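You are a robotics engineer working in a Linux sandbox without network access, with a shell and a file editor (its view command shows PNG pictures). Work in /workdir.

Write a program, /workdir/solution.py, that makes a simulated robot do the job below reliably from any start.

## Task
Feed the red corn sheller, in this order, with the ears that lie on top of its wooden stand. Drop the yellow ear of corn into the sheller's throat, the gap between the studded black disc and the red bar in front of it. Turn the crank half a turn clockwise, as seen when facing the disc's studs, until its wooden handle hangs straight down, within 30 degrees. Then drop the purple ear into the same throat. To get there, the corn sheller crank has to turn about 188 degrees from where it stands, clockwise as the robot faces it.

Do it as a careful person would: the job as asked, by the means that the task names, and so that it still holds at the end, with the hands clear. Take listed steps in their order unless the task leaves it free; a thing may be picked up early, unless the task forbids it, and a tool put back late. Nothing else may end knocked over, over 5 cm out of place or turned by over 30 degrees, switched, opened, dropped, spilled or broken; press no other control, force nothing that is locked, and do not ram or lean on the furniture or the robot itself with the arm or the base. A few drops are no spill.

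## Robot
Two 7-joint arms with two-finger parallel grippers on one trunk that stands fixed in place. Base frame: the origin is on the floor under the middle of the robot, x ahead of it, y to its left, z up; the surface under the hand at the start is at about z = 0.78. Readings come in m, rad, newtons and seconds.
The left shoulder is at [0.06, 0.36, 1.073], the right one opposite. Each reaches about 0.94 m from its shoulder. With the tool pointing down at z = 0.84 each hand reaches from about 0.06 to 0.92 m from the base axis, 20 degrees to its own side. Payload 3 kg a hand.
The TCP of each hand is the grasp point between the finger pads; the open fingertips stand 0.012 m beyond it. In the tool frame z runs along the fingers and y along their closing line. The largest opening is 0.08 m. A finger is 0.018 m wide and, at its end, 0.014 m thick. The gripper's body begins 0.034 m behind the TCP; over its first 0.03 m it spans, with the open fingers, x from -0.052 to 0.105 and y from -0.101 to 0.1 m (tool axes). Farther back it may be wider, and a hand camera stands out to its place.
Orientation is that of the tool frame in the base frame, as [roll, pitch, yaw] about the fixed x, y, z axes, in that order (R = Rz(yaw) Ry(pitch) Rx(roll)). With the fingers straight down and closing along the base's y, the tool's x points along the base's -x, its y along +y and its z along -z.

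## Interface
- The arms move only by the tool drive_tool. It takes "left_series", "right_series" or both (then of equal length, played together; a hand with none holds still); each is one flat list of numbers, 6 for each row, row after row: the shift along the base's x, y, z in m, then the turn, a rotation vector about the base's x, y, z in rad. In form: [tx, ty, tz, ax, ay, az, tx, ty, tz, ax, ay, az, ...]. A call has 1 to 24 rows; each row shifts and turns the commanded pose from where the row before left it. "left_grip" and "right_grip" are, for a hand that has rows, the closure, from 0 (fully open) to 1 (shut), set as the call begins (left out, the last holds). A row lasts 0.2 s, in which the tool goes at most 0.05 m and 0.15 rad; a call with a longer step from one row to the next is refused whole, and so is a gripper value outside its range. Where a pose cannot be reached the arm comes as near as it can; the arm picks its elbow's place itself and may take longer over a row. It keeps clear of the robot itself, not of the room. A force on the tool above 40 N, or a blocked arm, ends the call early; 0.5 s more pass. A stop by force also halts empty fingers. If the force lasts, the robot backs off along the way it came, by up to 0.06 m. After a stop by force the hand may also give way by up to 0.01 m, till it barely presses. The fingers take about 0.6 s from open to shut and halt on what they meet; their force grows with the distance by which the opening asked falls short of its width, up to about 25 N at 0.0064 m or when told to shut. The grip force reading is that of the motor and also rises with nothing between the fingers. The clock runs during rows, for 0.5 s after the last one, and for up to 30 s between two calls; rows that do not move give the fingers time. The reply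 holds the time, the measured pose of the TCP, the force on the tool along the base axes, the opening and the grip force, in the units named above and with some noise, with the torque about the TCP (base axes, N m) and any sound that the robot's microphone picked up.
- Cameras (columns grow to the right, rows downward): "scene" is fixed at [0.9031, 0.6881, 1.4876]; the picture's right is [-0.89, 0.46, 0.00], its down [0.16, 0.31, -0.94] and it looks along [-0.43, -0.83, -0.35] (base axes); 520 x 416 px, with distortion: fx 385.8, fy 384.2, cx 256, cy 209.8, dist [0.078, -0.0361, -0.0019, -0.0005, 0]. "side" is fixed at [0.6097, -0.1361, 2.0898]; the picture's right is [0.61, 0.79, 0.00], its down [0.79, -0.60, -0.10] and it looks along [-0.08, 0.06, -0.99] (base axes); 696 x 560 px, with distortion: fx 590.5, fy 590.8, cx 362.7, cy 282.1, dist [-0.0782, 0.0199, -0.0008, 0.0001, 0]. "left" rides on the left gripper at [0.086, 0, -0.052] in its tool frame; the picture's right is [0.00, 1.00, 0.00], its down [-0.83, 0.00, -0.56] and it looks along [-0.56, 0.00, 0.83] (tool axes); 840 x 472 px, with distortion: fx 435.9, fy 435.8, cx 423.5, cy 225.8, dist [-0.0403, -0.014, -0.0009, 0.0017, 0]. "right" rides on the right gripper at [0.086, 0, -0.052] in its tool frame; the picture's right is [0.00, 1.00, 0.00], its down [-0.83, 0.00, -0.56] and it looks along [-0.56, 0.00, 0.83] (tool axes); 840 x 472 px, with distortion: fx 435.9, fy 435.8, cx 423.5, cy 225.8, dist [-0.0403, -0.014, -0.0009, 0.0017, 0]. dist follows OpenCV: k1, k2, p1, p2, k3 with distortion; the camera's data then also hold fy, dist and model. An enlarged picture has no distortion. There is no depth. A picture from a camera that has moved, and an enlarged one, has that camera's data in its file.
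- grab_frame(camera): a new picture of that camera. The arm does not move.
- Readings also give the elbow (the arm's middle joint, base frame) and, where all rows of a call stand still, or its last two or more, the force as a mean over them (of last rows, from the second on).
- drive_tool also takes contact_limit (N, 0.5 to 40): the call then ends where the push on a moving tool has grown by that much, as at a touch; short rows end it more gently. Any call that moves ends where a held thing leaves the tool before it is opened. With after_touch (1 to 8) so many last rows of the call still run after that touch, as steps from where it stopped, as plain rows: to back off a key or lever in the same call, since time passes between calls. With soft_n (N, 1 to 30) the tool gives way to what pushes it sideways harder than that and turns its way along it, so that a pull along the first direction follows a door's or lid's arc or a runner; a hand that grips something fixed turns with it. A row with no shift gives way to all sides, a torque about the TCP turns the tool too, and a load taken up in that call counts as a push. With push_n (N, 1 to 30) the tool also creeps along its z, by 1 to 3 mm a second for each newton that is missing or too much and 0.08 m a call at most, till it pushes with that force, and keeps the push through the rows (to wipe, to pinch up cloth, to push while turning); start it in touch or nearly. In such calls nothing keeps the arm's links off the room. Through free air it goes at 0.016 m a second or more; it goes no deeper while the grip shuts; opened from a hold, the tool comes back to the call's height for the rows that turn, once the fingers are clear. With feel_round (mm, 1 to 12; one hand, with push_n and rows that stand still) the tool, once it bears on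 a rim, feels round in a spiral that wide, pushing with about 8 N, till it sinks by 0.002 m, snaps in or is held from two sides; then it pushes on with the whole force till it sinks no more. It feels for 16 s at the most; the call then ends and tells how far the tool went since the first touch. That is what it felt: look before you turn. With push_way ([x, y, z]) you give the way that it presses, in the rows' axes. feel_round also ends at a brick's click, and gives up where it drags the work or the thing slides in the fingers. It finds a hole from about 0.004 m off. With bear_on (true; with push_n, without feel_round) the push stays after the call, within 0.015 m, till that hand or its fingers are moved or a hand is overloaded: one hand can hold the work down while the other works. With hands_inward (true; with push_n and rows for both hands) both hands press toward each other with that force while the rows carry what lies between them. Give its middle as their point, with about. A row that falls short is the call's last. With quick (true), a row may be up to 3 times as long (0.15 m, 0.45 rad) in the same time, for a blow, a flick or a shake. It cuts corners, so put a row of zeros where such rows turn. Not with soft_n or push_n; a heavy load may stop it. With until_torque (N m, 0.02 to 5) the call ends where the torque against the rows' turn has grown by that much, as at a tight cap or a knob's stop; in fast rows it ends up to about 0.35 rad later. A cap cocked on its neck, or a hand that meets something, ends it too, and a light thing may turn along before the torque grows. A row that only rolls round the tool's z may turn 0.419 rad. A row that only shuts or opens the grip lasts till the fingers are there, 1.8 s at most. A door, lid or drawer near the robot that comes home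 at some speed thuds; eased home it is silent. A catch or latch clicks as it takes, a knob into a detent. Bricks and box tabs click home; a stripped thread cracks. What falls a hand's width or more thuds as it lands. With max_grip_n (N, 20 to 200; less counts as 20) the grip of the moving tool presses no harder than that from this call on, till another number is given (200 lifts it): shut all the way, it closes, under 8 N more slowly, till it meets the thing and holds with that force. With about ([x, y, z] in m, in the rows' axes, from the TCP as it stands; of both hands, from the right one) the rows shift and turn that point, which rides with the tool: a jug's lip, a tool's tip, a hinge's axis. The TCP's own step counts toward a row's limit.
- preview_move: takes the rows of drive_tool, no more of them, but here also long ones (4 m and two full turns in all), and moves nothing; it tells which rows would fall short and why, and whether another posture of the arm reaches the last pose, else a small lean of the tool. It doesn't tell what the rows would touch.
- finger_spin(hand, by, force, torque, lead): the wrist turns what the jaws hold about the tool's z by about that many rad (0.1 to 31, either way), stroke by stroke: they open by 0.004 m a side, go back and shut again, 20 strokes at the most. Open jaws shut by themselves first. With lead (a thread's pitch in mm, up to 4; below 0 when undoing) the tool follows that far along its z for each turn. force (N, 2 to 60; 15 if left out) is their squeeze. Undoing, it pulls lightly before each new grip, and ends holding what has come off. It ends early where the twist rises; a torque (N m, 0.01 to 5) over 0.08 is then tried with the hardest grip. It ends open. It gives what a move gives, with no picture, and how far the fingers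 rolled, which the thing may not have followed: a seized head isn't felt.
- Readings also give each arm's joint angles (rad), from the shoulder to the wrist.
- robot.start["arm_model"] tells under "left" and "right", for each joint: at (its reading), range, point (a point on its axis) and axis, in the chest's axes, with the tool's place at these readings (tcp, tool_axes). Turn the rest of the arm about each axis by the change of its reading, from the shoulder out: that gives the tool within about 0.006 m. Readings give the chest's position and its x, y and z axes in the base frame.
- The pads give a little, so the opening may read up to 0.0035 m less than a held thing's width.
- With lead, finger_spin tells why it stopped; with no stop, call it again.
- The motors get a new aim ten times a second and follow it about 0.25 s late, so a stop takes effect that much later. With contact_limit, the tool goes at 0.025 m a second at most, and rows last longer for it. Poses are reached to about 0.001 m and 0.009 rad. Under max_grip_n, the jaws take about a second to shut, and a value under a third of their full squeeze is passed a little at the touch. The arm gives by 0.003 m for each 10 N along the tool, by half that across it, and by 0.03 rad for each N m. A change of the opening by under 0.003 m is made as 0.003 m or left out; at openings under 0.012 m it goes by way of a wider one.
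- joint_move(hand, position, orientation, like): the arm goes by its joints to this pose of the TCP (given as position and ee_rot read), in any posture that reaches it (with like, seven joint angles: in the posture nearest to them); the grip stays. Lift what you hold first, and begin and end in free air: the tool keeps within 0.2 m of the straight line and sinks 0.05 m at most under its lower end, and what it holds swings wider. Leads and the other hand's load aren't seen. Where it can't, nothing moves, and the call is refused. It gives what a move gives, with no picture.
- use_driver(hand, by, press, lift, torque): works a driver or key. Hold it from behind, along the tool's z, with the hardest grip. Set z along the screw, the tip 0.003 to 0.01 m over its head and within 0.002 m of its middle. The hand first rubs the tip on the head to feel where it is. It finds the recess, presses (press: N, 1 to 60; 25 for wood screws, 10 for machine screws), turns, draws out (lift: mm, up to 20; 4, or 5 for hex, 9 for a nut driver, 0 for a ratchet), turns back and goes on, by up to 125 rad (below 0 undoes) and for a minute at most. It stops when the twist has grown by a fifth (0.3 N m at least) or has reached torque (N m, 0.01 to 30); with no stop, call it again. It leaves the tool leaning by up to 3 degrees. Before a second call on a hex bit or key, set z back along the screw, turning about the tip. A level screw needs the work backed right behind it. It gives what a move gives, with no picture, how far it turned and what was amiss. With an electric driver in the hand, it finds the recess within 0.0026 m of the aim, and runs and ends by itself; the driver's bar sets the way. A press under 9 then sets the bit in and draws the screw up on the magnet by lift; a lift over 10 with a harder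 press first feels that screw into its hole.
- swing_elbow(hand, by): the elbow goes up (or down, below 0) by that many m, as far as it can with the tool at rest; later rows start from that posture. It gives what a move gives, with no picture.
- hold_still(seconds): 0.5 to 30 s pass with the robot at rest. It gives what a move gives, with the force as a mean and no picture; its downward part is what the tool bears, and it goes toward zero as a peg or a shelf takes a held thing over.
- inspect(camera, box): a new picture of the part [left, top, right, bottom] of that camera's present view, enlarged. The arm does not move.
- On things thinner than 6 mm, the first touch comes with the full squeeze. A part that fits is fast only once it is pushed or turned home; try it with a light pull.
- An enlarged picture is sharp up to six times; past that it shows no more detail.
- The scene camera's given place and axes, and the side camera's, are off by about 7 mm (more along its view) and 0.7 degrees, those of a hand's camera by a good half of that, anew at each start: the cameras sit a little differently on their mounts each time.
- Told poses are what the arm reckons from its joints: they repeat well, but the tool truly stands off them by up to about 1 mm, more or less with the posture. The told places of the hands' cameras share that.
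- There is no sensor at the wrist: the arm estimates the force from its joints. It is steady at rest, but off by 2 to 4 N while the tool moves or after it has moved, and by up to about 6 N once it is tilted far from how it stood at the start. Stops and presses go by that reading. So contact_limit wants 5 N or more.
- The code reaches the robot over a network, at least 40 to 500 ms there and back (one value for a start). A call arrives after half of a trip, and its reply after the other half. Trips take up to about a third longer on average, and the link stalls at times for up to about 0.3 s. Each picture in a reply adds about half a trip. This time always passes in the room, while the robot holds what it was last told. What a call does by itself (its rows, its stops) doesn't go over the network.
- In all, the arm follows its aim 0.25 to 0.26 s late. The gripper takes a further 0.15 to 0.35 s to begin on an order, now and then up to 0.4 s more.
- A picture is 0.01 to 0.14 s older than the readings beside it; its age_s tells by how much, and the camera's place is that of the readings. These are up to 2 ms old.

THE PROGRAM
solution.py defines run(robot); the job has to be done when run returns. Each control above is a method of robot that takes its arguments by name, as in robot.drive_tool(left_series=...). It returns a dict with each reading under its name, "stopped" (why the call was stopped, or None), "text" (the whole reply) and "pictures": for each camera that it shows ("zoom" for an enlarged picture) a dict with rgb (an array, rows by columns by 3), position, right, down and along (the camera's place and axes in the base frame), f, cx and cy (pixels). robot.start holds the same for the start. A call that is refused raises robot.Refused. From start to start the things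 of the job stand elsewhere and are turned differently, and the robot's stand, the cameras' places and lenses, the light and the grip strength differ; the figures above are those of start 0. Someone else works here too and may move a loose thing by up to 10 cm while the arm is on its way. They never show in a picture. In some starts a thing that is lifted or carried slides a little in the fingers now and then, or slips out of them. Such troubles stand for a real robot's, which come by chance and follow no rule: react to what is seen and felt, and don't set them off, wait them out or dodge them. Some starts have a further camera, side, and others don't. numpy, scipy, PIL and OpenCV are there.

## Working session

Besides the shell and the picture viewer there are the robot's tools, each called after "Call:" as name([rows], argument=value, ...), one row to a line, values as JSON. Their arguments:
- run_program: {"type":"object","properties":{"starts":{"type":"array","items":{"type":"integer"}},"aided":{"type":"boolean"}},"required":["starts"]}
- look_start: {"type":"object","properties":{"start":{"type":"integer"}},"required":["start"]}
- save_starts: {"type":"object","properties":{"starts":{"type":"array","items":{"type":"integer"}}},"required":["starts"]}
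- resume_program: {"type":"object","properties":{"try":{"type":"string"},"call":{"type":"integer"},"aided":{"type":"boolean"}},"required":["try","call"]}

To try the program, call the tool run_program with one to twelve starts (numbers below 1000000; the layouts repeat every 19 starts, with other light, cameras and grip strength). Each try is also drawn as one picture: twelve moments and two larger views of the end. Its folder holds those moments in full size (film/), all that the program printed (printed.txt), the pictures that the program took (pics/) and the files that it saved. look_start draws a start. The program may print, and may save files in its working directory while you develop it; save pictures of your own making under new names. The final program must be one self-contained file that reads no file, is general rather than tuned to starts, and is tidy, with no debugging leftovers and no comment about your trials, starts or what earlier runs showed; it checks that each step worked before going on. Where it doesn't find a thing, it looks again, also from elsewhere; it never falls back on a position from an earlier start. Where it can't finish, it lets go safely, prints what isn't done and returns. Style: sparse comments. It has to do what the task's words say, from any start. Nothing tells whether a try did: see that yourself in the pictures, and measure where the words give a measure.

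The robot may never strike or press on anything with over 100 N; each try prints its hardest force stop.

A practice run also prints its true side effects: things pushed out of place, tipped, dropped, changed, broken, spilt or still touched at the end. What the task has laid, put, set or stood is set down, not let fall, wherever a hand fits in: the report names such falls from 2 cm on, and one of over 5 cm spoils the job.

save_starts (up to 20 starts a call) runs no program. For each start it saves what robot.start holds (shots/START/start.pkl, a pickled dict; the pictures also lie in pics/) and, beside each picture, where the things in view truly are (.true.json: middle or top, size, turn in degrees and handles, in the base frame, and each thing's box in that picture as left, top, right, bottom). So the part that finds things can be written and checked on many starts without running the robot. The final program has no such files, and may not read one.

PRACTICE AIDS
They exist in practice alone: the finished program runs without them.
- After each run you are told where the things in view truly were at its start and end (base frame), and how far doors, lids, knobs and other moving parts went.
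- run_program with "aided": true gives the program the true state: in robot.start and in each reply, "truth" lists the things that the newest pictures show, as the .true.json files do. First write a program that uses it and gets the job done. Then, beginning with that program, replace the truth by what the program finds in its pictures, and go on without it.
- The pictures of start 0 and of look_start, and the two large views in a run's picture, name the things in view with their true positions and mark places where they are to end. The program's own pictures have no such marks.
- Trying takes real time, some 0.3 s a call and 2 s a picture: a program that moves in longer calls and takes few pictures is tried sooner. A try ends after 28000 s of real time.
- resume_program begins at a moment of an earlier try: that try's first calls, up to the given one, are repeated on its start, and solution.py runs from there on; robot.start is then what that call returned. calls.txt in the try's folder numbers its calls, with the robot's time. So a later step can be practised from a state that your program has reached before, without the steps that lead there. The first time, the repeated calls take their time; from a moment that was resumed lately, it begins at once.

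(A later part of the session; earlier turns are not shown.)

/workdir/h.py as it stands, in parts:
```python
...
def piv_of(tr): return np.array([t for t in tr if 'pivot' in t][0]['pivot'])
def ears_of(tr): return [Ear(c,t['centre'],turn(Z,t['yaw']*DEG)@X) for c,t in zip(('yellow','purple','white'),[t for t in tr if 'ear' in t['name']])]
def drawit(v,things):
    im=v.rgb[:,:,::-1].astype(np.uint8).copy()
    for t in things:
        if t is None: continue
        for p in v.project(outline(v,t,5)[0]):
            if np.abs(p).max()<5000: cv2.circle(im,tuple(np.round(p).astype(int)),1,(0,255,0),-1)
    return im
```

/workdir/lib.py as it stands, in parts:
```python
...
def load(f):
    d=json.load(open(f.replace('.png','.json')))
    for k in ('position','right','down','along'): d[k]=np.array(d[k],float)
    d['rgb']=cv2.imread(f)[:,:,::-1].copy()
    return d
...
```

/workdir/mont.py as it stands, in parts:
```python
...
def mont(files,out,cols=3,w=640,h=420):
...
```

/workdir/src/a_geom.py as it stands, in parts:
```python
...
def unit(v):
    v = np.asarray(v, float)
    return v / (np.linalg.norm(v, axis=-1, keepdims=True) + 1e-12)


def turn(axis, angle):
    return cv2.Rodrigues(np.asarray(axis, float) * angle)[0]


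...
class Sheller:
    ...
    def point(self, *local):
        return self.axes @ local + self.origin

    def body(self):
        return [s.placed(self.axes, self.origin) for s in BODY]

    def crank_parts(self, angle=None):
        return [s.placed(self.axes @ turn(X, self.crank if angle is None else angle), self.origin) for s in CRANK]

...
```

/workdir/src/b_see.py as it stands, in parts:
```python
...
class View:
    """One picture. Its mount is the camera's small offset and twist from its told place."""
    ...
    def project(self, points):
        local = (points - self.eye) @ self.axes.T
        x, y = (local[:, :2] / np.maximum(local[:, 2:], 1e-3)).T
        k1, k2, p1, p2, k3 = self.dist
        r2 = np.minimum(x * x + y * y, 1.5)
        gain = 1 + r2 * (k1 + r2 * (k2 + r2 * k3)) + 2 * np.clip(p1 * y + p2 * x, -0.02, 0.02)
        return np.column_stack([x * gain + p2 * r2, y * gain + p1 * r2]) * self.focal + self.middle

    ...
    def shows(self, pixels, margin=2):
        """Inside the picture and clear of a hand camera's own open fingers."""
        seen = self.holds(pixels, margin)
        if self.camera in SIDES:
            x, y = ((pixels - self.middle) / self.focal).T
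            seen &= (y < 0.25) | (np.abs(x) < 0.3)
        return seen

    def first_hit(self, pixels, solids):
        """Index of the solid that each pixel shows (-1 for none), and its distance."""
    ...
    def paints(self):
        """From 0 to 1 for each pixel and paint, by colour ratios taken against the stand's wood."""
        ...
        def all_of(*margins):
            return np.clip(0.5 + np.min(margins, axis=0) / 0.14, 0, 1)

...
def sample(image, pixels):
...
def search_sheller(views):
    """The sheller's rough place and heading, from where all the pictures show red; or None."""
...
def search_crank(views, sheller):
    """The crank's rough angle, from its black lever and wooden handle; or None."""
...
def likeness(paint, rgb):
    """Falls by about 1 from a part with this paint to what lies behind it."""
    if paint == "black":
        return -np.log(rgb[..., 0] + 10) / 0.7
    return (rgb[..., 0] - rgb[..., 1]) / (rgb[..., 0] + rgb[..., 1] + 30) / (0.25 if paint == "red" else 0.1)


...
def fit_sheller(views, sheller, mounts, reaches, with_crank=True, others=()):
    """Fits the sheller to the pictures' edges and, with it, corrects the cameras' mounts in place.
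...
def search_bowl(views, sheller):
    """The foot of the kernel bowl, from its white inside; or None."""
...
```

```bash
cd /workdir && cat src/b_see.py
```

```text
# ---------------------------------------------------------------- pictures

class View:
    """One picture. Its mount is the camera's small offset and twist from its told place."""

    def __init__(self, camera, picture, mount):
        self.camera, self.mount = camera, mount
        self.rgb = np.asarray(picture["rgb"], np.float32)
        self.height, self.width = self.rgb.shape[:2]
        self.told_eye = np.array(picture["position"], float)
        self.told_axes = np.array([picture[k] for k in ("right", "down", "along")], float)
        self.focal = np.array([picture["f"], picture.get("fy") or picture["f"]], float)
        self.middle = np.array([picture["cx"], picture["cy"]], float)
        self.dist = np.zeros(5) if picture.get("dist") is None else np.array(picture["dist"], float)

    @property
    def eye(self):
        return self.told_eye + self.mount[:3] @ self.told_axes

    @property
    def axes(self):
        return turn(self.mount[3:], 1) @ self.told_axes

    def project(self, points):
        local = (points - self.eye) @ self.axes.T
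        x, y = (local[:, :2] / np.maximum(local[:, 2:], 1e-3)).T
        k1, k2, p1, p2, k3 = self.dist
        r2 = np.minimum(x * x + y * y, 1.5)
        gain = 1 + r2 * (k1 + r2 * (k2 + r2 * k3)) + 2 * np.clip(p1 * y + p2 * x, -0.02, 0.02)
        return np.column_stack([x * gain + p2 * r2, y * gain + p1 * r2]) * self.focal + self.middle

    def rays(self, pixels):
        flat = cv2.undistortPoints(((pixels - self.middle) / self.focal).reshape(-1, 1, 2), np.eye(3), self.dist)
        return unit(np.column_stack([flat[:, 0], np.ones(len(flat))]) @ self.axes)

    def on_level(self, pixels, z):
        rays = self.rays(pixels)
        return self.eye + rays * ((z - self.eye[2]) / np.minimum(rays[:, 2:], -1e-3))

    def holds(self, pixels, margin=2):
        u, v = pixels.T
        return (u >= margin) & (v >= margin) & (u < self.width - 1 - margin) & (v < self.height - 1 - margin)

    def shows(self, pixels, margin=2):
        """Inside the picture and clear of a hand camera's own open fingers."""
        seen = self.holds(pixels, margin)
        if self.camera in SIDES:
            x, y = ((pixels - self.middle) / self.focal).T
            seen &= (y < 0.25) | (np.abs(x) < 0.3)
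        return seen

    def first_hit(self, pixels, solids):
        """Index of the solid that each pixel shows (-1 for none), and its distance."""
        if len(pixels) == 0 or not solids:
            return np.full(len(pixels), -1), np.full(len(pixels), np.inf)
        rays, eye = self.rays(pixels), self.eye
        depth = np.array([s.hit(eye, rays) for s in solids])
        nearest = depth.min(axis=0)
        return np.where(np.isfinite(nearest), depth.argmin(axis=0), -1), nearest

    def votes(self, paint, points, solids=()):
        """From -1 to 1, whether each point has that paint; 0 where it is hidden."""
        pixels = self.project(points)
        seen = self.shows(pixels)
        seen[seen] = self.first_hit(pixels[seen], solids)[1] > np.linalg.norm(points[seen] - self.eye, axis=1)
        return np.where(seen, 2 * sample(self.paints[paint], pixels) - 1, 0), seen

    def paints(self):
        """From 0 to 1 for each pixel and paint, by colour ratios taken against the stand's wood."""
        r, g, b = np.log(cv2.GaussianBlur(self.rgb, (0, 0), 1.3) + 4).transpose(2, 0, 1)
        blue, green, light = b - g + 0.52, g - r + 0.39, r - 5.0
        wood = (np.abs(blue) < 0.2) & (np.abs(green) < 0.15) & (light > -0.7)
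        if wood.mean() > 0.05:
            blue, green, light = (c - np.median(c[wood]) for c in (blue, green, light))
        hue = 1.4 * green - blue  # nearly the same in sun and shade

        def all_of(*margins):
            return np.clip(0.5 + np.min(margins, axis=0) / 0.14, 0, 1)

        return {
            "yellow": all_of(hue - 0.27, 0.15 - blue),
            "purple": all_of(blue - 0.42, -hue - 0.22, green + 0.35),
            "white": all_of(blue - 0.1, green - 0.13, light + 0.55),
            "black": all_of(green - 0.1, -light - 0.45),
            "wood": all_of(-hue - 0.16, green + 0.5, 0.2 - blue, light + 1.0),
            "red": all_of(-green - 0.42, -hue - 0.55),
        }


def sample(image, pixels):
    u = np.clip(pixels[..., 0], 0, image.shape[1] - 1.001)
    v = np.clip(pixels[..., 1], 0, image.shape[0] - 1.001)
    i, j = v.astype(int), u.astype(int)
    a, b = ((w % 1).reshape(w.shape + (1,) * (image.ndim - 2)) for w in (v, u))
    return ((image[i, j] * (1 - b) + image[i, j + 1] * b) * (1 - a)
            + (image[i + 1, j] * (1 - b) + image[i + 1, j + 1] * b) * a)


def outline(view, thing, spacing):
    """Points on a convex thing's outline, and the outward direction of each in the picture."""
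    corners = thing.corners()
    corners = corners[(corners - view.eye) @ view.axes[2] > 0.01]
    if len(corners) < 4:
        return np.zeros((0, 3)), np.zeros((0, 2))
    pixels = view.project(corners)
    ring = cv2.convexHull(pixels.astype(np.float32), returnPoints=False).ravel()
    after = np.roll(ring, -1)
    sides = pixels[after] - pixels[ring]
    ends = np.concatenate([[0], np.cumsum(np.linalg.norm(sides, axis=1))])
    place = np.interp(np.arange(spacing / 2, ends[-1] - 1e-6, spacing), ends, np.arange(len(ends)))
    k, part = place.astype(int), (place % 1)[:, None]
    return corners[ring[k]] * (1 - part) + corners[after[k]] * part, unit(sides[k, ::-1] * (1, -1))


def across(view, points, normals, edges):
    return ((view.project(points) - edges) * normals).sum(axis=1)


def robust_step(misfit, values, expected, spread, scale):
    """A reweighted Gauss-Newton step on pixel misfits, with a prior on the values."""
    now = misfit(values)
    jac = np.column_stack([(misfit(values + d) - now) / 1e-5 for d in 1e-5 * np.eye(len(values))])
    weighted = jac.T / (1 + (now / scale) ** 2) / 9
    return values - np.linalg.solve(weighted @ jac + np.diag(spread ** -2.0),
                                    weighted @ now + (values - expected) / spread ** 2)


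class Plan:
    """A level grid over the robot's reach, on which shapes are matched to what the pictures show."""

    def __init__(self, cell):
        self.cell = cell
        self.x, self.y = np.meshgrid(np.arange(0.1, 1.15, cell), np.arange(-0.65, 0.65, cell), indexing="ij")

    def votes(self, views, paint, z, solids=()):
        points = np.column_stack([self.x.ravel(), self.y.ravel(), np.full(self.x.size, z)])
        votes, seen = np.sum([v.votes(paint, points, solids) for v in views], axis=0)
        return (votes / np.maximum(seen, 1)).reshape(self.x.shape), seen.reshape(self.x.shape)

    def patch(self, radius):
        n = int(radius / self.cell)
        return np.mgrid[-n:n + 1, -n:n + 1] * self.cell

    def peak(self, scores):
        at = np.unravel_index(scores.argmax(), scores.shape)
        return float(scores[at]), self.x[at], self.y[at]


def correlate(image, shape):
    return cv2.filter2D(image.astype(np.float32), -1, shape.astype(np.float32), borderType=cv2.BORDER_CONSTANT)


# ---------------------------------------------------------------- finding the sheller

def search_sheller(views):
    """The sheller's rough place and heading, from where all the pictures show red; or None."""
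    plan = Plan(0.008)
    levels = np.arange(-0.21, 0.09, 0.024)
    maps = [plan.votes(views, "red", TABLE_GUESS + AXLE_HEIGHT + z) for z in levels]
    maps = [np.where(seen >= 2, votes * seen / len(views), -0.3) for votes, seen in maps]
    u, v = plan.patch(0.19)
    found = []
    for yaw in np.arange(-180, 180, 7.5) * DEG:
        red = [s for s in Sheller(np.zeros(3), yaw).body() if s.paint == "red"]
        total, size = 0, 0
        for z, votes in zip(levels, maps):
            points = np.column_stack([u.ravel(), v.ravel(), np.full(u.size, z)])
            gap = np.min([s.distance(points) for s in red], axis=0).reshape(u.shape)
            inside, around = gap < 0.004, (gap > 0.012) & (gap < 0.035)
            total = total + correlate(votes, inside - 0.4 * around * inside.sum() / around.sum())
            size += inside.sum()
        found.append(plan.peak(total / size) + (yaw,))
    score, x, y, yaw = max(found)
    return Sheller((x, y, TABLE_GUESS + AXLE_HEIGHT), yaw) if score > 0.1 else None


def search_crank(views, sheller):
    """The crank's rough angle, from its black lever and wooden handle; or None."""
    angles = np.arange(-90, 270, 1.0) * DEG
    spots = {"black": [(0.135, 0, z) for z in np.linspace(0.03, 0.135, 10)],
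             "wood": [(x, y, CRANK_RADIUS) for x in np.linspace(0.155, 0.22, 5) for y in (-0.007, 0.007)]}
    score = 0
    for paint, local in spots.items():
        points = np.vstack([np.array(local) @ (sheller.axes @ turn(X, a)).T for a in angles]) + sheller.origin
        for view in views:
            votes, seen = view.votes(paint, points, sheller.body())
            score = score + (votes + 0.5 * seen).reshape(len(angles), -1).mean(axis=1)
    score = gaussian_filter1d(score / (2 * len(views)), 1.0, mode="wrap")
    return angles[score.argmax()] if score.max() > 0.25 else None


def likeness(paint, rgb):
    """Falls by about 1 from a part with this paint to what lies behind it."""
    if paint == "black":
        return -np.log(rgb[..., 0] + 10) / 0.7
    return (rgb[..., 0] - rgb[..., 1]) / (rgb[..., 0] + rgb[..., 1] + 30) / (0.25 if paint == "red" else 0.1)


def part_edges(view, index, solids, reach):
    """Visible outline points of one part, each with the likeliest edge within reach (pixels) of it."""
    paint = solids[index].paint
    points, normals = outline(view, solids[index], 7)
    pixels = view.project(points)
    inner, _ = view.first_hit(pixels - 2.5 * normals, solids)
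    outer, depth = view.first_hit(pixels + 2.5 * normals, solids)
    keep = view.shows(pixels, 6) & (inner == index) & (np.array([s.paint for s in solids] + [""])[outer] != paint)
    keep &= depth > np.linalg.norm(points - view.eye, axis=1) - 0.003
    points, normals, pixels = points[keep], normals[keep], pixels[keep]

    steps = np.arange(-reach - 3, reach + 4)
    strip = sample(view.rgb, pixels[:, None] + steps[:, None] * normals[:, None])
    like = likeness(paint, strip)
    contrast = np.clip(like[:, :-4] - like[:, 4:], 0, 1)
    slope = np.linalg.norm(strip[:, 3:-1] - strip[:, 1:-3], axis=2)
    row, best = np.arange(len(points)), (contrast * np.sqrt(slope))[:, 1:-1].argmax(axis=1) + 1
    before, peak, after = (slope[row, best + k] for k in (-1, 0, 1))
    shift = steps[best + 2] + np.clip((after - before) / np.maximum(4 * peak - 2 * before - 2 * after, 1e-3), -1, 1)
    found = (contrast[row, best] > 0.35) & (peak > 10)
    return points[found], normals[found], (pixels + shift[:, None] * normals)[found], len(points)


def fit_sheller(views, sheller, mounts, reaches, with_crank=True, others=()):
    """Fits the sheller to the pictures' edges and, with it, corrects the cameras' mounts in place.

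    Returns the sheller and the share of its outline that lies on an edge."""
    def apply(values):
        for k, mount in enumerate(mounts.values()):
            mount[:] = values[5 + 6 * k:11 + 6 * k]
        return Sheller(values[:3], *values[3:5])

    def misfit(values):
        parts = apply(values).solids()
        axes, centres = np.array([s.axes for s in parts]), np.array([s.centre for s in parts])
        return np.concatenate([across(view, np.einsum("nij,nj->ni", axes[k], local) + centres[k], normals, edges)
                               for view, k, local, normals, edges in pairs])

    values = np.concatenate([sheller.origin, [sheller.yaw, sheller.crank], *mounts.values()])
    spread = np.concatenate([[0.05, 0.05, 0.006, 0.3, 0.3]] + [
        np.repeat((0.003, 0.005) if camera in SIDES else (0.006, 0.01), 3) for camera in mounts])
    for reach in reaches:
        parts = apply(values).solids()[:None if with_crank else len(BODY)]
        pairs, sought = [], 0
        for view in views:
            rows = []
            for k, part in enumerate(parts):
                points, normals, edges, count = part_edges(view, k, parts + list(others), reach)
                rows.append((np.full(len(points), k), (points - part.centre) @ part.axes, normals, edges))
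                sought += count
            pairs.append((view, *map(np.concatenate, zip(*rows))))
        expected = np.concatenate([values[:5], np.zeros(6 * len(mounts))])
        expected[2] = TABLE_GUESS + AXLE_HEIGHT
        for scale in (reach / 2, reach / 4):
            values = robust_step(misfit, values, expected, spread, scale)
    share = (np.abs(misfit(values)) < 2).sum() / max(sought, 1)
    return apply(values), share


def search_bowl(views, sheller):
    """The foot of the kernel bowl, from its white inside; or None."""
    plan = Plan(0.003)
    _, rim, radius = BOWL_PROFILE[-1]
    votes, _ = plan.votes(views, "white", sheller.table + rim, sheller.solids())
    out = np.hypot(*plan.patch(radius + 0.025)) - radius + 0.002
    inside, around = (out < 0) & (out > -0.03), (out > 0) & (out < 0.02)
    scores = correlate(votes, inside / inside.sum() - around / around.sum())
    scores[np.hypot(plan.x - sheller.origin[0], plan.y - sheller.origin[1]) > 0.25] = -1
    score, x, y = plan.peak(scores)
    return np.array([x, y, sheller.table]) if score > 0.4 else None


# ---------------------------------------------------------------- finding the ears

def ear_outline(view, ear, solids, margin):
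    """The part of an ear's outline that can be told from what is round it."""
    points, normals = outline(view, ear, 5)
    pixels = view.project(points)
    outer, depth = view.first_hit(pixels + margin * normals, solids)
    keep = view.shows(pixels) & (depth > np.linalg.norm(points - view.eye, axis=1) - 0.015)
    keep &= np.array([s.paint for s in solids] + [""])[outer] != ear.paint
    return points[keep], normals[keep]


def fit_ear(views, ear, solids, spread, axes=np.eye(3), expected=None):
    """Fits an ear to the border of its colour. spread: how far it may be shifted and turned about these axes."""
    expected = expected or ear

    def moved(points, values):
        return (points - ear.centre) @ turn(axes @ values[3:], 1).T + ear.centre + axes @ values[:3]

    def misfit(values):
        return np.concatenate([across(v, moved(p, values), n, e) / size for v, p, n, e, size in pairs])

    for reach in (14, 12, 9, 6, 4, 3, 3):  # mm
        pairs = []
        for view in views:
            size = view.focal[0] * 0.001 / np.linalg.norm(ear.centre - view.eye)
            points, normals = ear_outline(view, ear, solids, 2 + 2 * size)
            steps = np.linspace(-1, 1, 41) * (reach * size + 2)
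            spots = view.project(points)[:, None] + steps[:, None] * normals[:, None]
            border = np.cumsum(sample(view.paints[ear.paint], spots) - 0.5, axis=1).argmax(axis=1)
            edges = spots[np.arange(len(points)), border] + (steps[1] - steps[0]) / 2 * normals
            pairs.append((view, points, normals, edges, max(size, 1)))
        prior = np.concatenate([(expected.centre - ear.centre) @ axes, np.cross(ear.axis, expected.axis) @ axes])
        values = robust_step(misfit, np.zeros(6), prior, np.array(spread), reach / 2)
        centre, tip = moved(np.array([ear.centre, ear.centre + ear.axis]), values)
        ear = Ear(ear.paint, centre, tip - centre)
    return ear


def ear_match(views, ear, solids):
    """How well the ear's shape covers its colour (0 to 1), and the share of it that the best picture shows."""
    common = either = shown = 0
    for view in views:
        distance = np.linalg.norm(ear.centre - view.eye)
        if (ear.centre - view.eye) @ view.axes[2] < 0.03:
            continue
        hull = cv2.convexHull(view.project(ear.corners()).astype(np.float32))[:, 0]
        pad = 0.012 * view.focal[0] / distance
        low, high = np.maximum(hull.min(axis=0) - pad, -300), np.minimum(hull.max(axis=0) + pad, view.width + 300)
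        if (high <= low).any():
            continue
        cell = (high - low).max() / 90
        inside = np.zeros((91, 91), np.uint8)
        cv2.fillConvexPoly(inside, np.round(16 * (hull - low) / cell).astype(np.int32), 1, shift=4)
        rows, columns = np.nonzero(cv2.distanceTransform(1 - inside, cv2.DIST_L2, 3) * cell < pad)
        inside, pixels = inside[rows, columns], np.column_stack([columns, rows]) * cell + low
        hit, depth = view.first_hit(pixels, solids)
        seen = view.shows(pixels) & (depth > distance - 0.02)
        seen &= np.array([s.paint for s in solids] + [""])[hit] != ear.paint
        colour = sample(view.paints[ear.paint], pixels[seen])
        common += (colour * inside[seen]).sum()
        either += np.maximum(colour, inside[seen]).sum()
        shown = max(shown, inside[seen].sum() / max(inside.sum(), 1))
    return common / max(either, 1), shown


LYING = (0.03, 0.03, 0.0005, 0.003, 0.003, 0.5)
FREE = (0.03, 0.03, 0.03, 0.4, 0.4, 0.4)


def search_ear(views, paint, z, solids, spread=LYING):
    """The ear of this colour that lies at about the height z; or None."""
    plan = Plan(0.004)
    votes, _ = plan.votes(views, paint, z, solids)
    u, v = plan.patch(0.1)
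    headings = np.arange(0, 180, 10) * DEG
    scores = []
    for a in headings:
        out = np.maximum(np.abs(u * np.cos(a) + v * np.sin(a)) - 0.073, np.abs(v * np.cos(a) - u * np.sin(a)) - 0.018)
        inside, around = out < 0, (out > 0.006) & (out < 0.02)
        scores.append(correlate(votes, inside / inside.sum() - 0.8 * around / around.sum()))
    heading, scores = headings[np.argmax(scores, axis=0)], np.max(scores, axis=0)
    best, best_match = None, 0.6
    for _ in range(3):
        score, x, y = plan.peak(scores)
        if score < 0.6:
            break
        axis = turn(Z, heading.flat[scores.argmax()]) @ X
        scores[np.hypot(plan.x - x, plan.y - y) < 0.06] = -1
        for way in (axis, -axis):
            ear = fit_ear(views, Ear(paint, (x, y, z), way), solids, spread)
            match, shown = ear_match(views, ear, solids)
            match -= 0.15 * (1 - shown)
            if shown > 0.45 and match > best_match:
                best, best_match = ear, match
    return best
```

```bash
cd /workdir && cat src/c_kin.py h.py t6.py base.py e.py mont.py summ.py
```

```text
# ---------------------------------------------------------------- the arm's reach and bulk

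def hand_spheres(opening):
    """Centres and radii, in the tool frame, of spheres that fill the hand."""
    s = []
    for side, x in itertools.product((-1, 1), (-0.003, 0.003)):
        for out, z, r in ((0.007, 0.006, 0.008), (0.007, -0.004, 0.008), (0.013, -0.014, 0.008), (0.018, -0.026, 0.009)):
            s.append((x, side * (opening / 2 + out), z, r))
    for y in np.linspace(-0.091, 0.091, 15):
        s += [(-0.009, y, -0.044, 0.012), (0.009, y, -0.044, 0.012)]
    for y in np.linspace(-0.08, 0.08, 9):
        s += [(0, y, -0.066, 0.025), (0, y, -0.095, 0.028)]
    for y, z in itertools.product((-0.011, 0.011), (-0.052, -0.072)):
        s.append((-0.041, y, z, 0.015))
    s += [(0.091, 0, -0.066, 0.022), (0.065, 0, -0.077, 0.012), (0.045, 0, -0.086, 0.012), (0.05, -0.055, -0.125, 0.03)]
    s += [(0, 0, z, 0.05) for z in (-0.13, -0.16, -0.19, -0.22, -0.255)]
    return np.array(s)


class Chain:
    """Kinematics of one arm, from the robot's own description of it."""

    LINK_RADII = np.array([0.06, 0.06, 0.06, 0.035, 0.035, 0.035, 0.05, 0.06, 0.062, 0.065, 0.065, 0.065, 0.065])

    def __init__(self, start, side):
        model = start["arm_model"][side]
        chest, axes = np.array(start["chest position"]), np.array(start["chest axes"])
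        self.zero = np.array(model["at"])
        self.low, self.high = np.array(model["range"]).T
        self.points = np.array(model["point"]) @ axes + chest
        self.axes = unit(np.array(model["axis"]) @ axes)
        self.tcp = np.array(model["tcp"]) @ axes + chest
        self.tool = (np.array(model["tool_axes"]) @ axes).T

    def forward(self, q):
        rotation, shift = np.eye(3), np.zeros(3)
        points, axes = np.empty((7, 3)), np.empty((7, 3))
        for i in range(7):
            points[i], axes[i] = rotation @ self.points[i] + shift, rotation @ self.axes[i]
            rotation = rotation @ turn(self.axes[i], q[i] - self.zero[i])
            shift = points[i] - rotation @ self.points[i]
        return rotation @ self.tcp + shift, rotation @ self.tool, points, axes

    def solve(self, pose, q):
        """Joint angles near q for the pose, or None."""
        low, high = self.low + 0.04, self.high - 0.04
        low[3] = 0.62  # keeps the elbow from stretching
        for _ in range(14):
            position, rotation, points, axes = self.forward(q)
            error = np.concatenate([pose[0] - position, 0.3 * cv2.Rodrigues(pose[1] @ rotation.T)[0].ravel()])
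            if error @ error < 0.0007 ** 2:
                return q
            jac = np.vstack([np.cross(axes, position - points).T, 0.3 * axes.T])
            for _ in range(2):
                step = jac.T @ np.linalg.solve(jac @ jac.T + 2e-4 * np.eye(6), error)
                stuck = ((q <= low) & (step < 0)) | ((q >= high) & (step > 0))
                if not stuck.any():
                    break
                jac[:, stuck] = 0
            q = np.clip(q + step * min(1, 0.4 / (np.abs(step).max() + 1e-9)), low, high)
        return None

    def follow(self, poses, q):
        out = []
        for pose in poses:
            q = self.solve(pose, q)
            if q is None:
                return None
            out.append(q)
        return out

    def link_spheres(self, q):
        _, _, points, axes = self.forward(q)
        upper, elbow, wrist, side = points[2], points[3], points[4], axes[5]
        back = axes[4] * np.sign(axes[4] @ (elbow - wrist))
        forearm = ((0, 0), (0.04, 0), (0.072, 0), (0.092, 0.06), (0.087, 0.1), (0.08, 0.14), (0.05, 0.18), (0, 0.22), (0, 0.29))
        centres = [wrist + a * side + b * back for a, b in forearm]
        centres += [elbow + 0.05 * axes[3], elbow - 0.05 * axes[3], 0.75 * upper + 0.25 * points[0], (upper + points[0]) / 2]
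        return np.column_stack([centres, self.LINK_RADII])


def clearance(spheres, solids, table):
    centres, radii = spheres[:, :3], spheres[:, 3]
    return min([(centres[:, 2] - radii).min() - table] + [(s.distance(centres) - radii).min() for s in solids])


def carried(spheres, poses):
    return np.vstack([np.column_stack([spheres[:, :3] @ r.T + p, spheres[:, 3]]) for p, r in poses])
for _f in ('a_geom','b_see','c_kin'): exec(compile(open(f'src/{_f}.py').read(),_f,'exec'))
import pickle,sys,glob,time,json
from mont import mont
np.set_printoptions(precision=4,suppress=True,linewidth=200)
def piv_of(tr): return np.array([t for t in tr if 'pivot' in t][0]['pivot'])
def ears_of(tr): return [Ear(c,t['centre'],turn(Z,t['yaw']*DEG)@X) for c,t in zip(('yellow','purple','white'),[t for t in tr if 'ear' in t['name']])]
def drawit(v,things):
    im=v.rgb[:,:,::-1].astype(np.uint8).copy()
    for t in things:
        if t is None: continue
        for p in v.project(outline(v,t,5)[0]):
            if np.abs(p).max()<5000: cv2.circle(im,tuple(np.round(p).astype(int)),1,(0,255,0),-1)
    return im
from h import *
MM=pickle.load(open('mounts.pkl','rb'))
for f,M0 in zip(sorted(glob.glob('runs/005_*/data.pkl')),MM):
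    D=pickle.load(open(f,'rb')); piv=piv_of(D[0]['truth']); E=ears_of(D[0]['truth'])
    M={k:np.zeros(6) for k in ('left','right','scene')}
    D=[d for d in D if d['cam'] in M]; V=[View(d['cam'],d,M[d['cam']]) for d in D]
    t=time.time(); sh=search_sheller(V[:3]); print(f,'coarse',sh.origin-piv,sh.yaw,round(time.time()-t,2))
    sh,q=fit_sheller(V[:3],sh,M,(12,8,5,3),False); print('  start',sh.origin-piv,round(sh.yaw,4),q)
    W=V[:3]+[v for v,d in zip(V[:-2],D) if d['tag'] in('sheller','table')]
    sh,q=fit_sheller(W,sh,M,(8,5),False)
    sh.crank=search_crank(W,sh); b=search_bowl(W,sh); print('  crank',sh.crank/DEG,'bowl',b-piv-[-0.015,-0.005,-0.22])
    sh,q=fit_sheller(W,sh,M,(5,3,3),True,bowl_solids(b)); print('  all',sh.origin-piv,round(sh.yaw,4),sh.crank/DEG,q,round(time.time()-t,2))
    sol=sh.solids()+bowl_solids(b)
    for v,d in zip(V,D):
        if d['tag'] in('table','yellow','purple'):
            o=[]
            for e in E[:2]+[Ear('white',piv+[0.154,0.28,-0.201],-Y)]:
                r=search_ear([v],e.paint,sh.table+0.019,sol)
                o.append('None' if r is None else '%s %.1f m%.2f s%.2f'%(np.round((r.centre-e.centre)*1000),np.arccos(min(1,r.axis@e.axis))/DEG,*ear_match([v],r,sol)))
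            print('     ',d['tag'],d['cam'],' | '.join(o))
import numpy as np, pickle
from scipy.spatial.transform import Rotation as Rot
np.set_printoptions(precision=4,suppress=True,linewidth=200)
def unit(v):
    v=np.array(v,float); return v/np.linalg.norm(v)
def frame(z,xh):
    z=unit(z); x=unit(np.array(xh)-z*(z@np.array(xh))); return np.column_stack([x,np.cross(z,x),z])
CAMP=np.array([0.086,0,-0.052]); CAMR=np.array([[0,1,0],[-0.8267,0,-0.5626],[-0.5626,0,0.8267]])
def look(eye,tgt,down):
    a=unit(np.array(tgt)-eye); d=unit(np.array(down)-a*(a@np.array(down))); r=np.cross(d,a)
    R=np.column_stack([r,d,a])@CAMR
    return np.array(eye)-R@CAMP,R
class B:
    def __init__(s,robot):
        s.r=robot; s.st=robot.start
    def up(s,r):
        if 'left_position' in r: s.st=r
        if r.get('stopped'): print('STOP',r['stopped'])
        return r
    def pose(s,h):
        return np.array(s.st[h+'_position']),Rot.from_euler('xyz',s.st[h+'_ee_rot']).as_matrix()
    def move(s,h,p,R=None,step=0.04,turn=0.13,**kw):
        p0,R0=s.pose(h); R=R0 if R is None else R
        d=np.r_[np.array(p)-p0,Rot.from_matrix(R@R0.T).as_rotvec()]
        n=int(max(1,np.ceil(np.linalg.norm(d[:3])/step),np.ceil(np.linalg.norm(d[3:])/turn)))
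        row=list(map(float,d/n))
        while n>0:
            k=min(n,24); n-=k
            r=s.up(s.r.drive_tool(**{h+'_series':row*k},**kw))
            if r['stopped']: break
        p1,R1=s.pose(h)
        print('move',h,np.array(p),'err',p1-p,round(Rot.from_matrix(R@R1.T).magnitude(),3),'q',r[h+'_joint angles'],'F',r[h+'_force'],'w',r[h+'_gripper_width'])
        return r
    def grip(s,h,g,n=1,**kw):
        r=s.up(s.r.drive_tool(**{h+'_series':[0]*6*n,h+'_grip':g},**kw))
        print('grip',g,r[h+'_gripper_width'],r[h+'_finger_force'],r[h+'_force'],r[h+'_moment'],r[h+'_position'],[ (k,r[k]) for k in r if 'sound' in k or 'heard' in k]); return r
    def truth(s):
        return s.st['truth']
def proj(p,P):
    d=np.array(P)-p['position']; z=d@p['along']
    return np.array([p['cx']+p['f']*(d@p['right'])/z,p['cy']+p['f']*(d@p['down'])/z])
def run(robot):
    b=B(robot); data=[]
    def snap(h,tag):
        r=robot.grab_frame(camera=h); p=r['pictures'][h]; data.append(dict(p,cam=h,tag=tag,truth=r['truth'],pose=b.pose(h) if h in('left','right') else None))
    for h,p in robot.start['pictures'].items(): data.append(dict(p,cam=h,tag='start',truth=robot.start['truth']))
    piv=np.array([t for t in b.truth() if 'pivot' in t][0]['pivot'])
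    ears=[t for t in b.truth() if 'ear' in t['name']]
    p,R=look(piv+[-0.12,0.3,0.3],piv+[0.03,0,-0.02],[0,-1,0]); b.move('left',p,R); snap('left','sheller')
    p,R=look(np.array([0.38,0.25,1.38]),[0.5,0.15,0.78],[1,0,0]); b.move('left',p,R); snap('left','table')
    def ear(h,e,tag):
        c=np.array(e['centre']); a=np.radians(e['yaw']); tip=np.array([np.cos(a),np.sin(a),0])
        sg=1 if tip@([-1,0.5,0] if h=='left' else [-1,-0.5,0])>0 else -1
        R=frame([0,0,-1],sg*tip)
        b.move(h,[c[0],c[1],1.2],R); snap(h,tag+'_high')
        if np.hypot(max(0,piv[0]-0.08-c[0]),max(0,c[1]-piv[1]-0.13))>0.15:
            b.move(h,c+[0,0,0.15]+0.045*R[:,0]); snap(h,tag); b.move(h,[c[0],c[1],1.2],R)
    ear('left',ears[1],'purple')
    b.move('left',[0.35,0.42,1.35],frame([0,0,-1],[-1,0,0]))
    p,R=look(np.array([0.38,-0.15,1.38]),[0.5,-0.05,0.78],[1,0,0]); b.move('right',p,R); snap('right','table')
    ear('right',ears[0],'yellow')
    p,R=look(piv+[-0.15,0,0.36],piv+[0.06,0,0.03],[1,0,0]); b.move('right',p,R); snap('right','sheller')
    p,R=look(piv+[0.0,-0.27,0.28],piv+[0.06,0,0.0],[0,1,0]); b.move('right',p,R); snap('right','sheller')
    th,phi,psi=np.radians([-8,35,15]); z=np.array([np.sin(psi),np.cos(psi)*np.sin(phi),-np.cos(psi)*np.cos(phi)])
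    b.move('right',piv+[0.195,0.02,0.15]-0.13*z,frame(z,[1,0,0])); snap('right','sheller')
    b.move('right',piv+[0.18,-0.25,0.05],frame([0,1,-0.8],[1,0,0])); snap('right','sheller')
    print({t['name']:t for d in data for t in d['truth']})
    pickle.dump(data,open('data.pkl','wb'))
import sys,cv2,numpy as np
def mont(files,out,cols=3,w=640,h=420):
    ims=[]
    for f in files:
        im=cv2.imread(f) if isinstance(f,str) else f
        if im is None: im=np.zeros((10,10,3),np.uint8)
        s=min(w/im.shape[1],h/im.shape[0]); im=cv2.resize(im,None,fx=s,fy=s,interpolation=cv2.INTER_AREA if s<1 else cv2.INTER_CUBIC)
        c=np.zeros((h,w,3),np.uint8); c[:min(h,im.shape[0]),:min(w,im.shape[1])]=im[:h,:w]
        if isinstance(f,str): cv2.putText(c,f[-34:],(3,14),0,0.5,(0,255,255),1)
        ims.append(c)
    while len(ims)%cols: ims.append(np.zeros((h,w,3),np.uint8))
    cv2.imwrite(out,np.vstack([np.hstack(ims[i:i+cols]) for i in range(0,len(ims),cols)]))
if __name__=='__main__':
    mont(sys.argv[5:],sys.argv[1],int(sys.argv[2]),int(sys.argv[3]),int(sys.argv[4]))
import pickle,json,sys,numpy as np
np.set_printoptions(precision=3,suppress=True)
for s in map(int,sys.argv[1:]):
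    d=pickle.load(open(f'shots/{s}/start.pkl','rb'))
    print('==',s,list(d['pictures']),'L',d['left_position'],d['left_ee_rot'],'R',d['right_position'],d['right_ee_rot'],'chest',d['chest position'], 'scene',d['pictures']['scene']['position'], d['pictures']['scene']['rgb'].shape, d['pictures']['left']['rgb'].shape)
    for t in json.load(open(f'shots/{s}/pics/000_scene.true.json'))['things']:
        t.pop('box',0); print('   ',t)
```

View /workdir/start0/pics/000_scene.png

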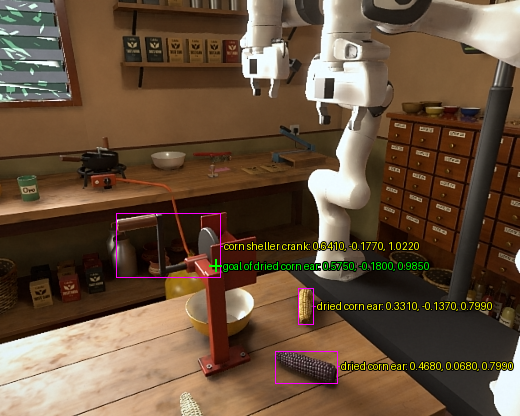

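```bash
cd /workdir && nproc && cat > t7.py <<'EOF'
from h import *
f=sorted(glob.glob('runs/005_*/data.pkl'))[int(sys.argv[1])]
D=pickle.load(open(f,'rb')); piv=piv_of(D[0]['truth']); E=ears_of(D[0]['truth'])
M={k:np.zeros(6) for k in ('left','right','scene')}
D=[d for d in D if d['cam'] in M]; V=[View(d['cam'],d,M[d['cam']]) for d in D]
sh=search_sheller(V[:3]); sh,q=fit_sheller(V[:3],sh,M,(12,8,5,3),False)
W=V[:3]+[v for v,d in zip(V[:-2],D) if d['tag'] in('sheller','table')]
sh,q=fit_sheller(W,sh,M,(8,5),False)
sh.crank=-8*DEG
ims=[]
for v in W:
    ims.append(drawit(v,sh.crank_parts()))
    P=v.paints
    ims.append((np.dstack([P['black'],P['wood'],P['red']])*255).astype(np.uint8))
mont(ims,'v/a.png',4,500,290)
EOF
python3 t7.py 0
```

```text
2
```

View /workdir/v/a.png

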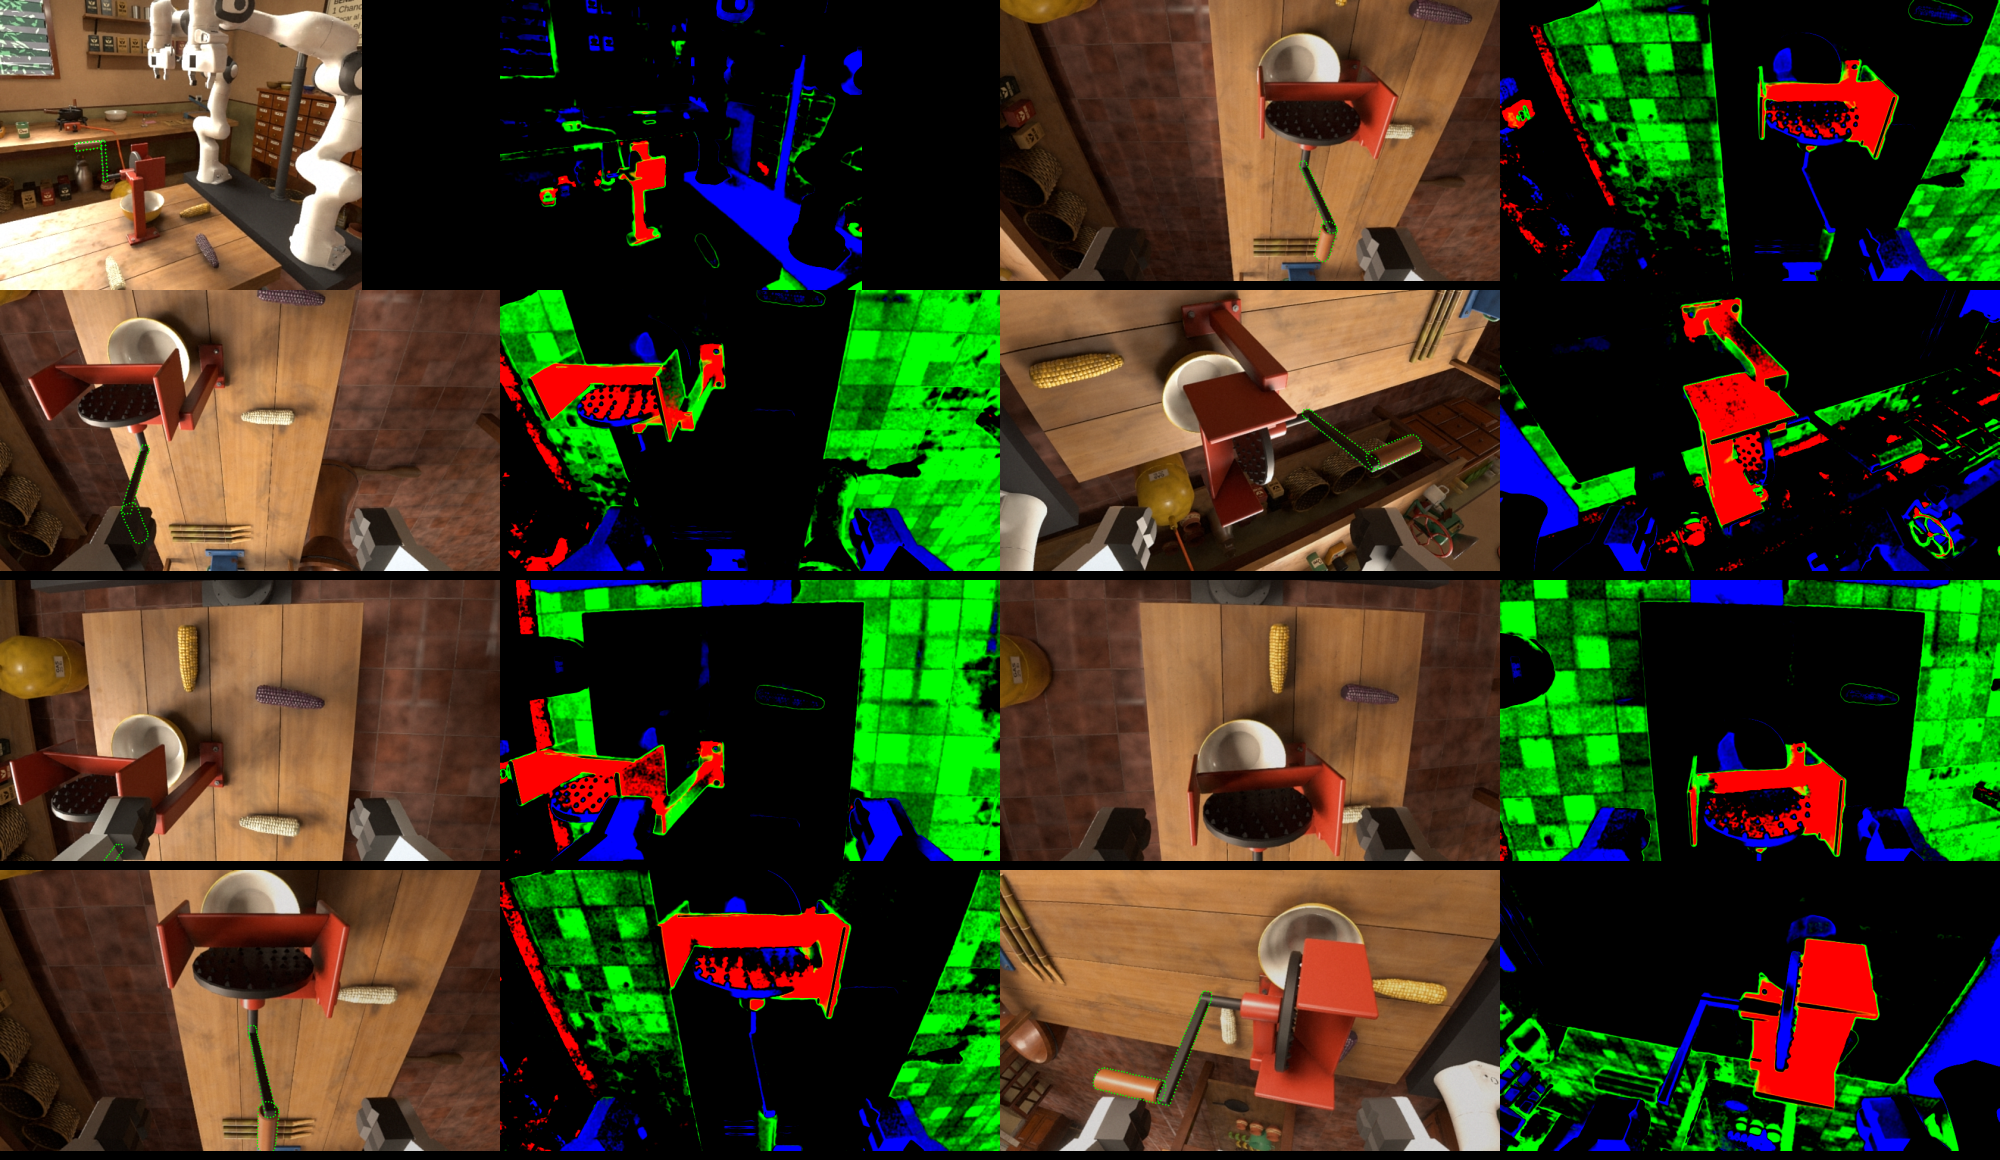

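```bash
cd /workdir && python3 - <<'EOF'
s=open('src/b_see.py').read()
a=s.index('def search_crank'); b=s.index('def likeness'); c=s.index('def part_edges')
like=s[b:c]
new='''def search_crank(views, sheller):
    """The crank's rough angle, from its lever, which is darker than what lies beside it; or None."""
    angles = np.arange(-90, 270) * DEG
    ways = np.repeat([sheller.axes @ turn(X, a) @ Z for a in angles], 12, axis=0)
    points = sheller.point(CRANK[0].centre[0], 0, 0) + ways * np.tile(np.linspace(0.03, 0.135, 12), len(angles))[:, None]
    score = 0
    for view in views:
        beside = 0.013 * unit(np.cross(ways, points - view.eye))
        left, middle, right = (likeness("black", sample(view.rgb, view.project(points + k * beside))) for k in (-1, 0, 1))
        contrast = np.clip(middle - np.maximum(left, right), -0.5, 1)
        score = score + (contrast * view.sees(points, sheller.body())).reshape(len(angles), -1).mean(axis=1)
    score = gaussian_filter1d(score, 1.0, mode="wrap")
    search_crank.s = score
    return angles[score.argmax()] if score.max() > 0.4 else None


'''
s=s[:a]+like+new+s[c:]
s=s.replace('''    def votes(self, paint, points, solids=()):
        """From -1 to 1, whether each point has that paint; 0 where it is hidden."""
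        pixels = self.project(points)
        seen = self.shows(pixels)
        seen[seen] = self.first_hit(pixels[seen], solids)[1] > np.linalg.norm(points[seen] - self.eye, axis=1)
        return np.where(seen, 2 * sample(self.paints[paint], pixels) - 1, 0), seen
''','''    def sees(self, points, solids):
        pixels = self.project(points)
        seen = self.shows(pixels)
        seen[seen] = self.first_hit(pixels[seen], solids)[1] > np.linalg.norm(points[seen] - self.eye, axis=1)
        return seen

    def votes(self, paint, points, solids=()):
        """From -1 to 1, whether each point has that paint; 0 where it is hidden."""
        seen = self.sees(points, solids)
        return np.where(seen, 2 * sample(self.paints[paint], self.project(points)) - 1, 0), seen
''')
s=s.replace('''            "black": all_of(green - 0.1, -light - 0.45),
            "wood": all_of(-hue - 0.16, green + 0.5, 0.2 - blue, light + 1.0),
''','')
open('src/b_see.py','w').write(s)
t=open('t6.py').read()
t=t.replace("b=search_bowl(W,sh);","b=search_bowl(W,sh); S=search_crank.s; print(S.max(),S[np.abs(np.arange(360)-S.argmax())>15].max());")
open('t6.py','w').write(t)
EOF
python3 t6.py
```

```text
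runs/005_start1/data.pkl coarse [ 0.004 -0.002  0.   ] 0.0 1.65
  start [ 0.0013 -0.0002  0.0005] -0.0055 0.779874213836478
3.581831765066559 0.14996480015233724
  crank -7.0 bowl [ 0.001  -0.001  -0.0004]
  all [0.0005 0.0003 0.0001] -0.0021 -8.136402379438609 0.7745629897528632 3.65
      table left [ 0. -0.  0.] 0.7 m0.91 s1.00 | [ 1. -0.  0.] 0.1 m0.63 s1.00 | [28. -5.  0.] 3.6 m0.76 s1.00
      purple left [-2.  0.  0.] 2.7 m0.83 s0.85 | None | None
      table right [ 2. -2.  0.] 0.2 m0.95 s1.00 | [2. 3. 0.] 0.4 m0.78 s1.00 | None
      yellow right [ 4. -0.  0.] 1.2 m0.85 s1.00 | [10. -2.  0.] 175.6 m0.81 s0.51 | [-396. -403.    0.] 109.4 m0.67 s0.98
runs/005_start11/data.pkl coarse [0.002 0.    0.   ] 0.0 1.66
  start [-0.0006 -0.0042  0.0007] -0.0092 0.7990654205607477
3.5707592310107206 0.22214313723463316
  crank -9.0 bowl [ 0.002  -0.002  -0.0005]
  all [ 0.0003 -0.0009 -0.0001] -0.0035 -8.15877246593212 0.7730978260869565 3.52
      table left [ 1. -1. -0.] 0.1 m0.93 s1.00 | [ 3. -3. -0.] 0.5 m0.66 s1.00 | [16. -4. -0.] 3.7 m0.73 s1.00
      table right [ 2. -0. -0.] 0.1 m0.85 s1.00 | [-1.  2. -0.] 0.1 m0.75 s1.00 | [15. -3. -0.] 3.9 m0.83 s0.46
runs/005_start14/data.pkl coarse [ 0.004 -0.002  0.   ] 0.0 1.66
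  start [-0.0008 -0.0054 -0.0012] -0.0068 0.8501291989664083
4.308107466332949 -0.004491205353318928
  crank -8.0 bowl [ 0.001  -0.001  -0.0013]
  all [ 0.0003 -0.0004 -0.0008] -0.0028 -8.048811005546689 0.8231974921630094 3.68
      table left [-1. -1. -1.] 0.2 m0.94 s1.00 | [-0. -1. -1.] 1.3 m0.78 s1.00 | [-1. -2. -1.] 1.3 m0.72 s1.00
      purple left None | [ 1.  3. -1.] 0.0 m0.85 s1.00 | None
      table right [ 1. -1. -1.] 0.9 m0.94 s1.00 | [ 2.  1. -1.] 1.2 m0.83 s1.00 | [-209. -590.   -1.] 88.9 m0.67 s1.00
      yellow right [ 2. -1. -1.] 1.5 m0.89 s1.00 | [ 4.  6. -1.] 2.3 m0.87 s0.86 | None
runs/005_start2/data.pkl coarse [0.004 0.    0.   ] 0.0 1.67
  start [-0.0008 -0.0004 -0.0006] -0.0015 0.8235294117647058
5.008391909583294 -0.15484289245992874
  crank -8.0 bowl [ 0.001  -0.002  -0.0017]
  all [ 0.0007 -0.0008 -0.0012] -0.0023 -8.111002828379139 0.8 3.64
      table left [-0.  1. -1.] 0.9 m0.86 s1.00 | None | None
      purple left [-3. -2. -1.] 2.3 m0.83 s0.65 | [ 3. -4. -1.] 0.5 m0.60 s1.00 | None
      table right [ 1. -1. -1.] 0.2 m0.92 s1.00 | None | None
      yellow right [ 0. -1. -1.] 0.9 m0.61 s1.00 | None | None
runs/005_start3/data.pkl coarse [0.004 0.    0.   ] 0.0 1.72
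  start [ 0.0025 -0.0028 -0.0014] -0.0073 0.8303341902313625
3.304461808918173 0.19138779023046942
  crank -8.0 bowl [ 0.001   0.001  -0.0006]
  all [ 0.0006 -0.      0.    ] -0.0033 -8.367617524001593 0.7387622149837133 3.73
      table left [-0. -2.  0.] 0.3 m0.88 s1.00 | None | [-5. -5.  0.] 3.6 m0.77 s1.00
      table right [ 2. -1.  0.] 0.9 m0.94 s1.00 | [-2. -2.  0.] 2.1 m0.74 s1.00 | [-3. -2.  0.] 5.7 m0.82 s0.46
      yellow right [ 2. -1.  0.] 1.3 m0.91 s1.00 | [ 2.  4. -0.] 3.6 m0.88 s0.68 | None
runs/005_start5/data.pkl coarse [0.004 0.    0.   ] 0.0 1.72
  start [-0.0001  0.0019  0.0015] -0.0057 0.8488120950323974
3.9446531442394512 -0.16319875192924088
  crank -9.0 bowl [ 0.001   0.001  -0.0013]
  all [ 0.0004  0.0006 -0.0009] -0.0016 -8.131515103387526 0.7997565429093122 3.74
      table left [-2.  1. -1.] 1.1 m0.88 s1.00 | None | [-17.  -4.  -1.] 1.6 m0.66 s1.00
      purple left [-1. -2. -1.] 0.8 m0.90 s0.61 | None | None
      table right [ 1. -0. -1.] 0.6 m0.94 s1.00 | [ 2.  2. -1.] 1.4 m0.64 s1.00 | None
      yellow right [ 0. -0. -1.] 0.8 m0.86 s1.00 | None | None
runs/005_start7/data.pkl coarse [0.004 0.002 0.   ] 0.0 1.68
  start [ 0.0046  0.0019 -0.0048] -0.0064 0.821078431372549
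3.616137990140229 0.0587760149212454
  crank -7.0 bowl [ 0.001   0.     -0.0019]
  all [-0.0003  0.0007 -0.0018] -0.0025 -8.196295315669623 0.7816622691292876 3.62
      table left [ 0.  2. -2.] 1.2 m0.91 s1.00 | None | [-18.  -5.  -2.] 2.6 m0.67 s1.00
      table right [ 0.  1. -2.] 0.2 m0.93 s1.00 | None | [-19.   0.  -2.] 0.9 m0.85 s0.84
runs/005_start8/data.pkl coarse [0.004 0.    0.   ] 0.0 1.64
  start [ 0.0038  0.0004 -0.0014] -0.0067 0.8506024096385543
3.5394097143871286 -0.17051595555520538
  crank -7.0 bowl [ 0.001   0.001  -0.0012]
  all [ 0.0005 -0.0003 -0.0008] -0.0047 -8.07581478952999 0.8174247277386291 3.62
      table left [ 1.  1. -1.] 1.5 m0.91 s1.00 | [ 6. -3. -1.] 0.1 m0.70 s1.00 | [-3. -4. -1.] 0.8 m0.61 s1.00
      table right [ 0. -0. -1.] 0.5 m0.94 s1.00 | [ 3. -1. -1.] 2.1 m0.78 s1.00 | [-209. -565.   -1.] 87.7 m0.73 s1.00
      yellow right [ 0.  0. -1.] 0.8 m0.92 s1.00 | None | None
```

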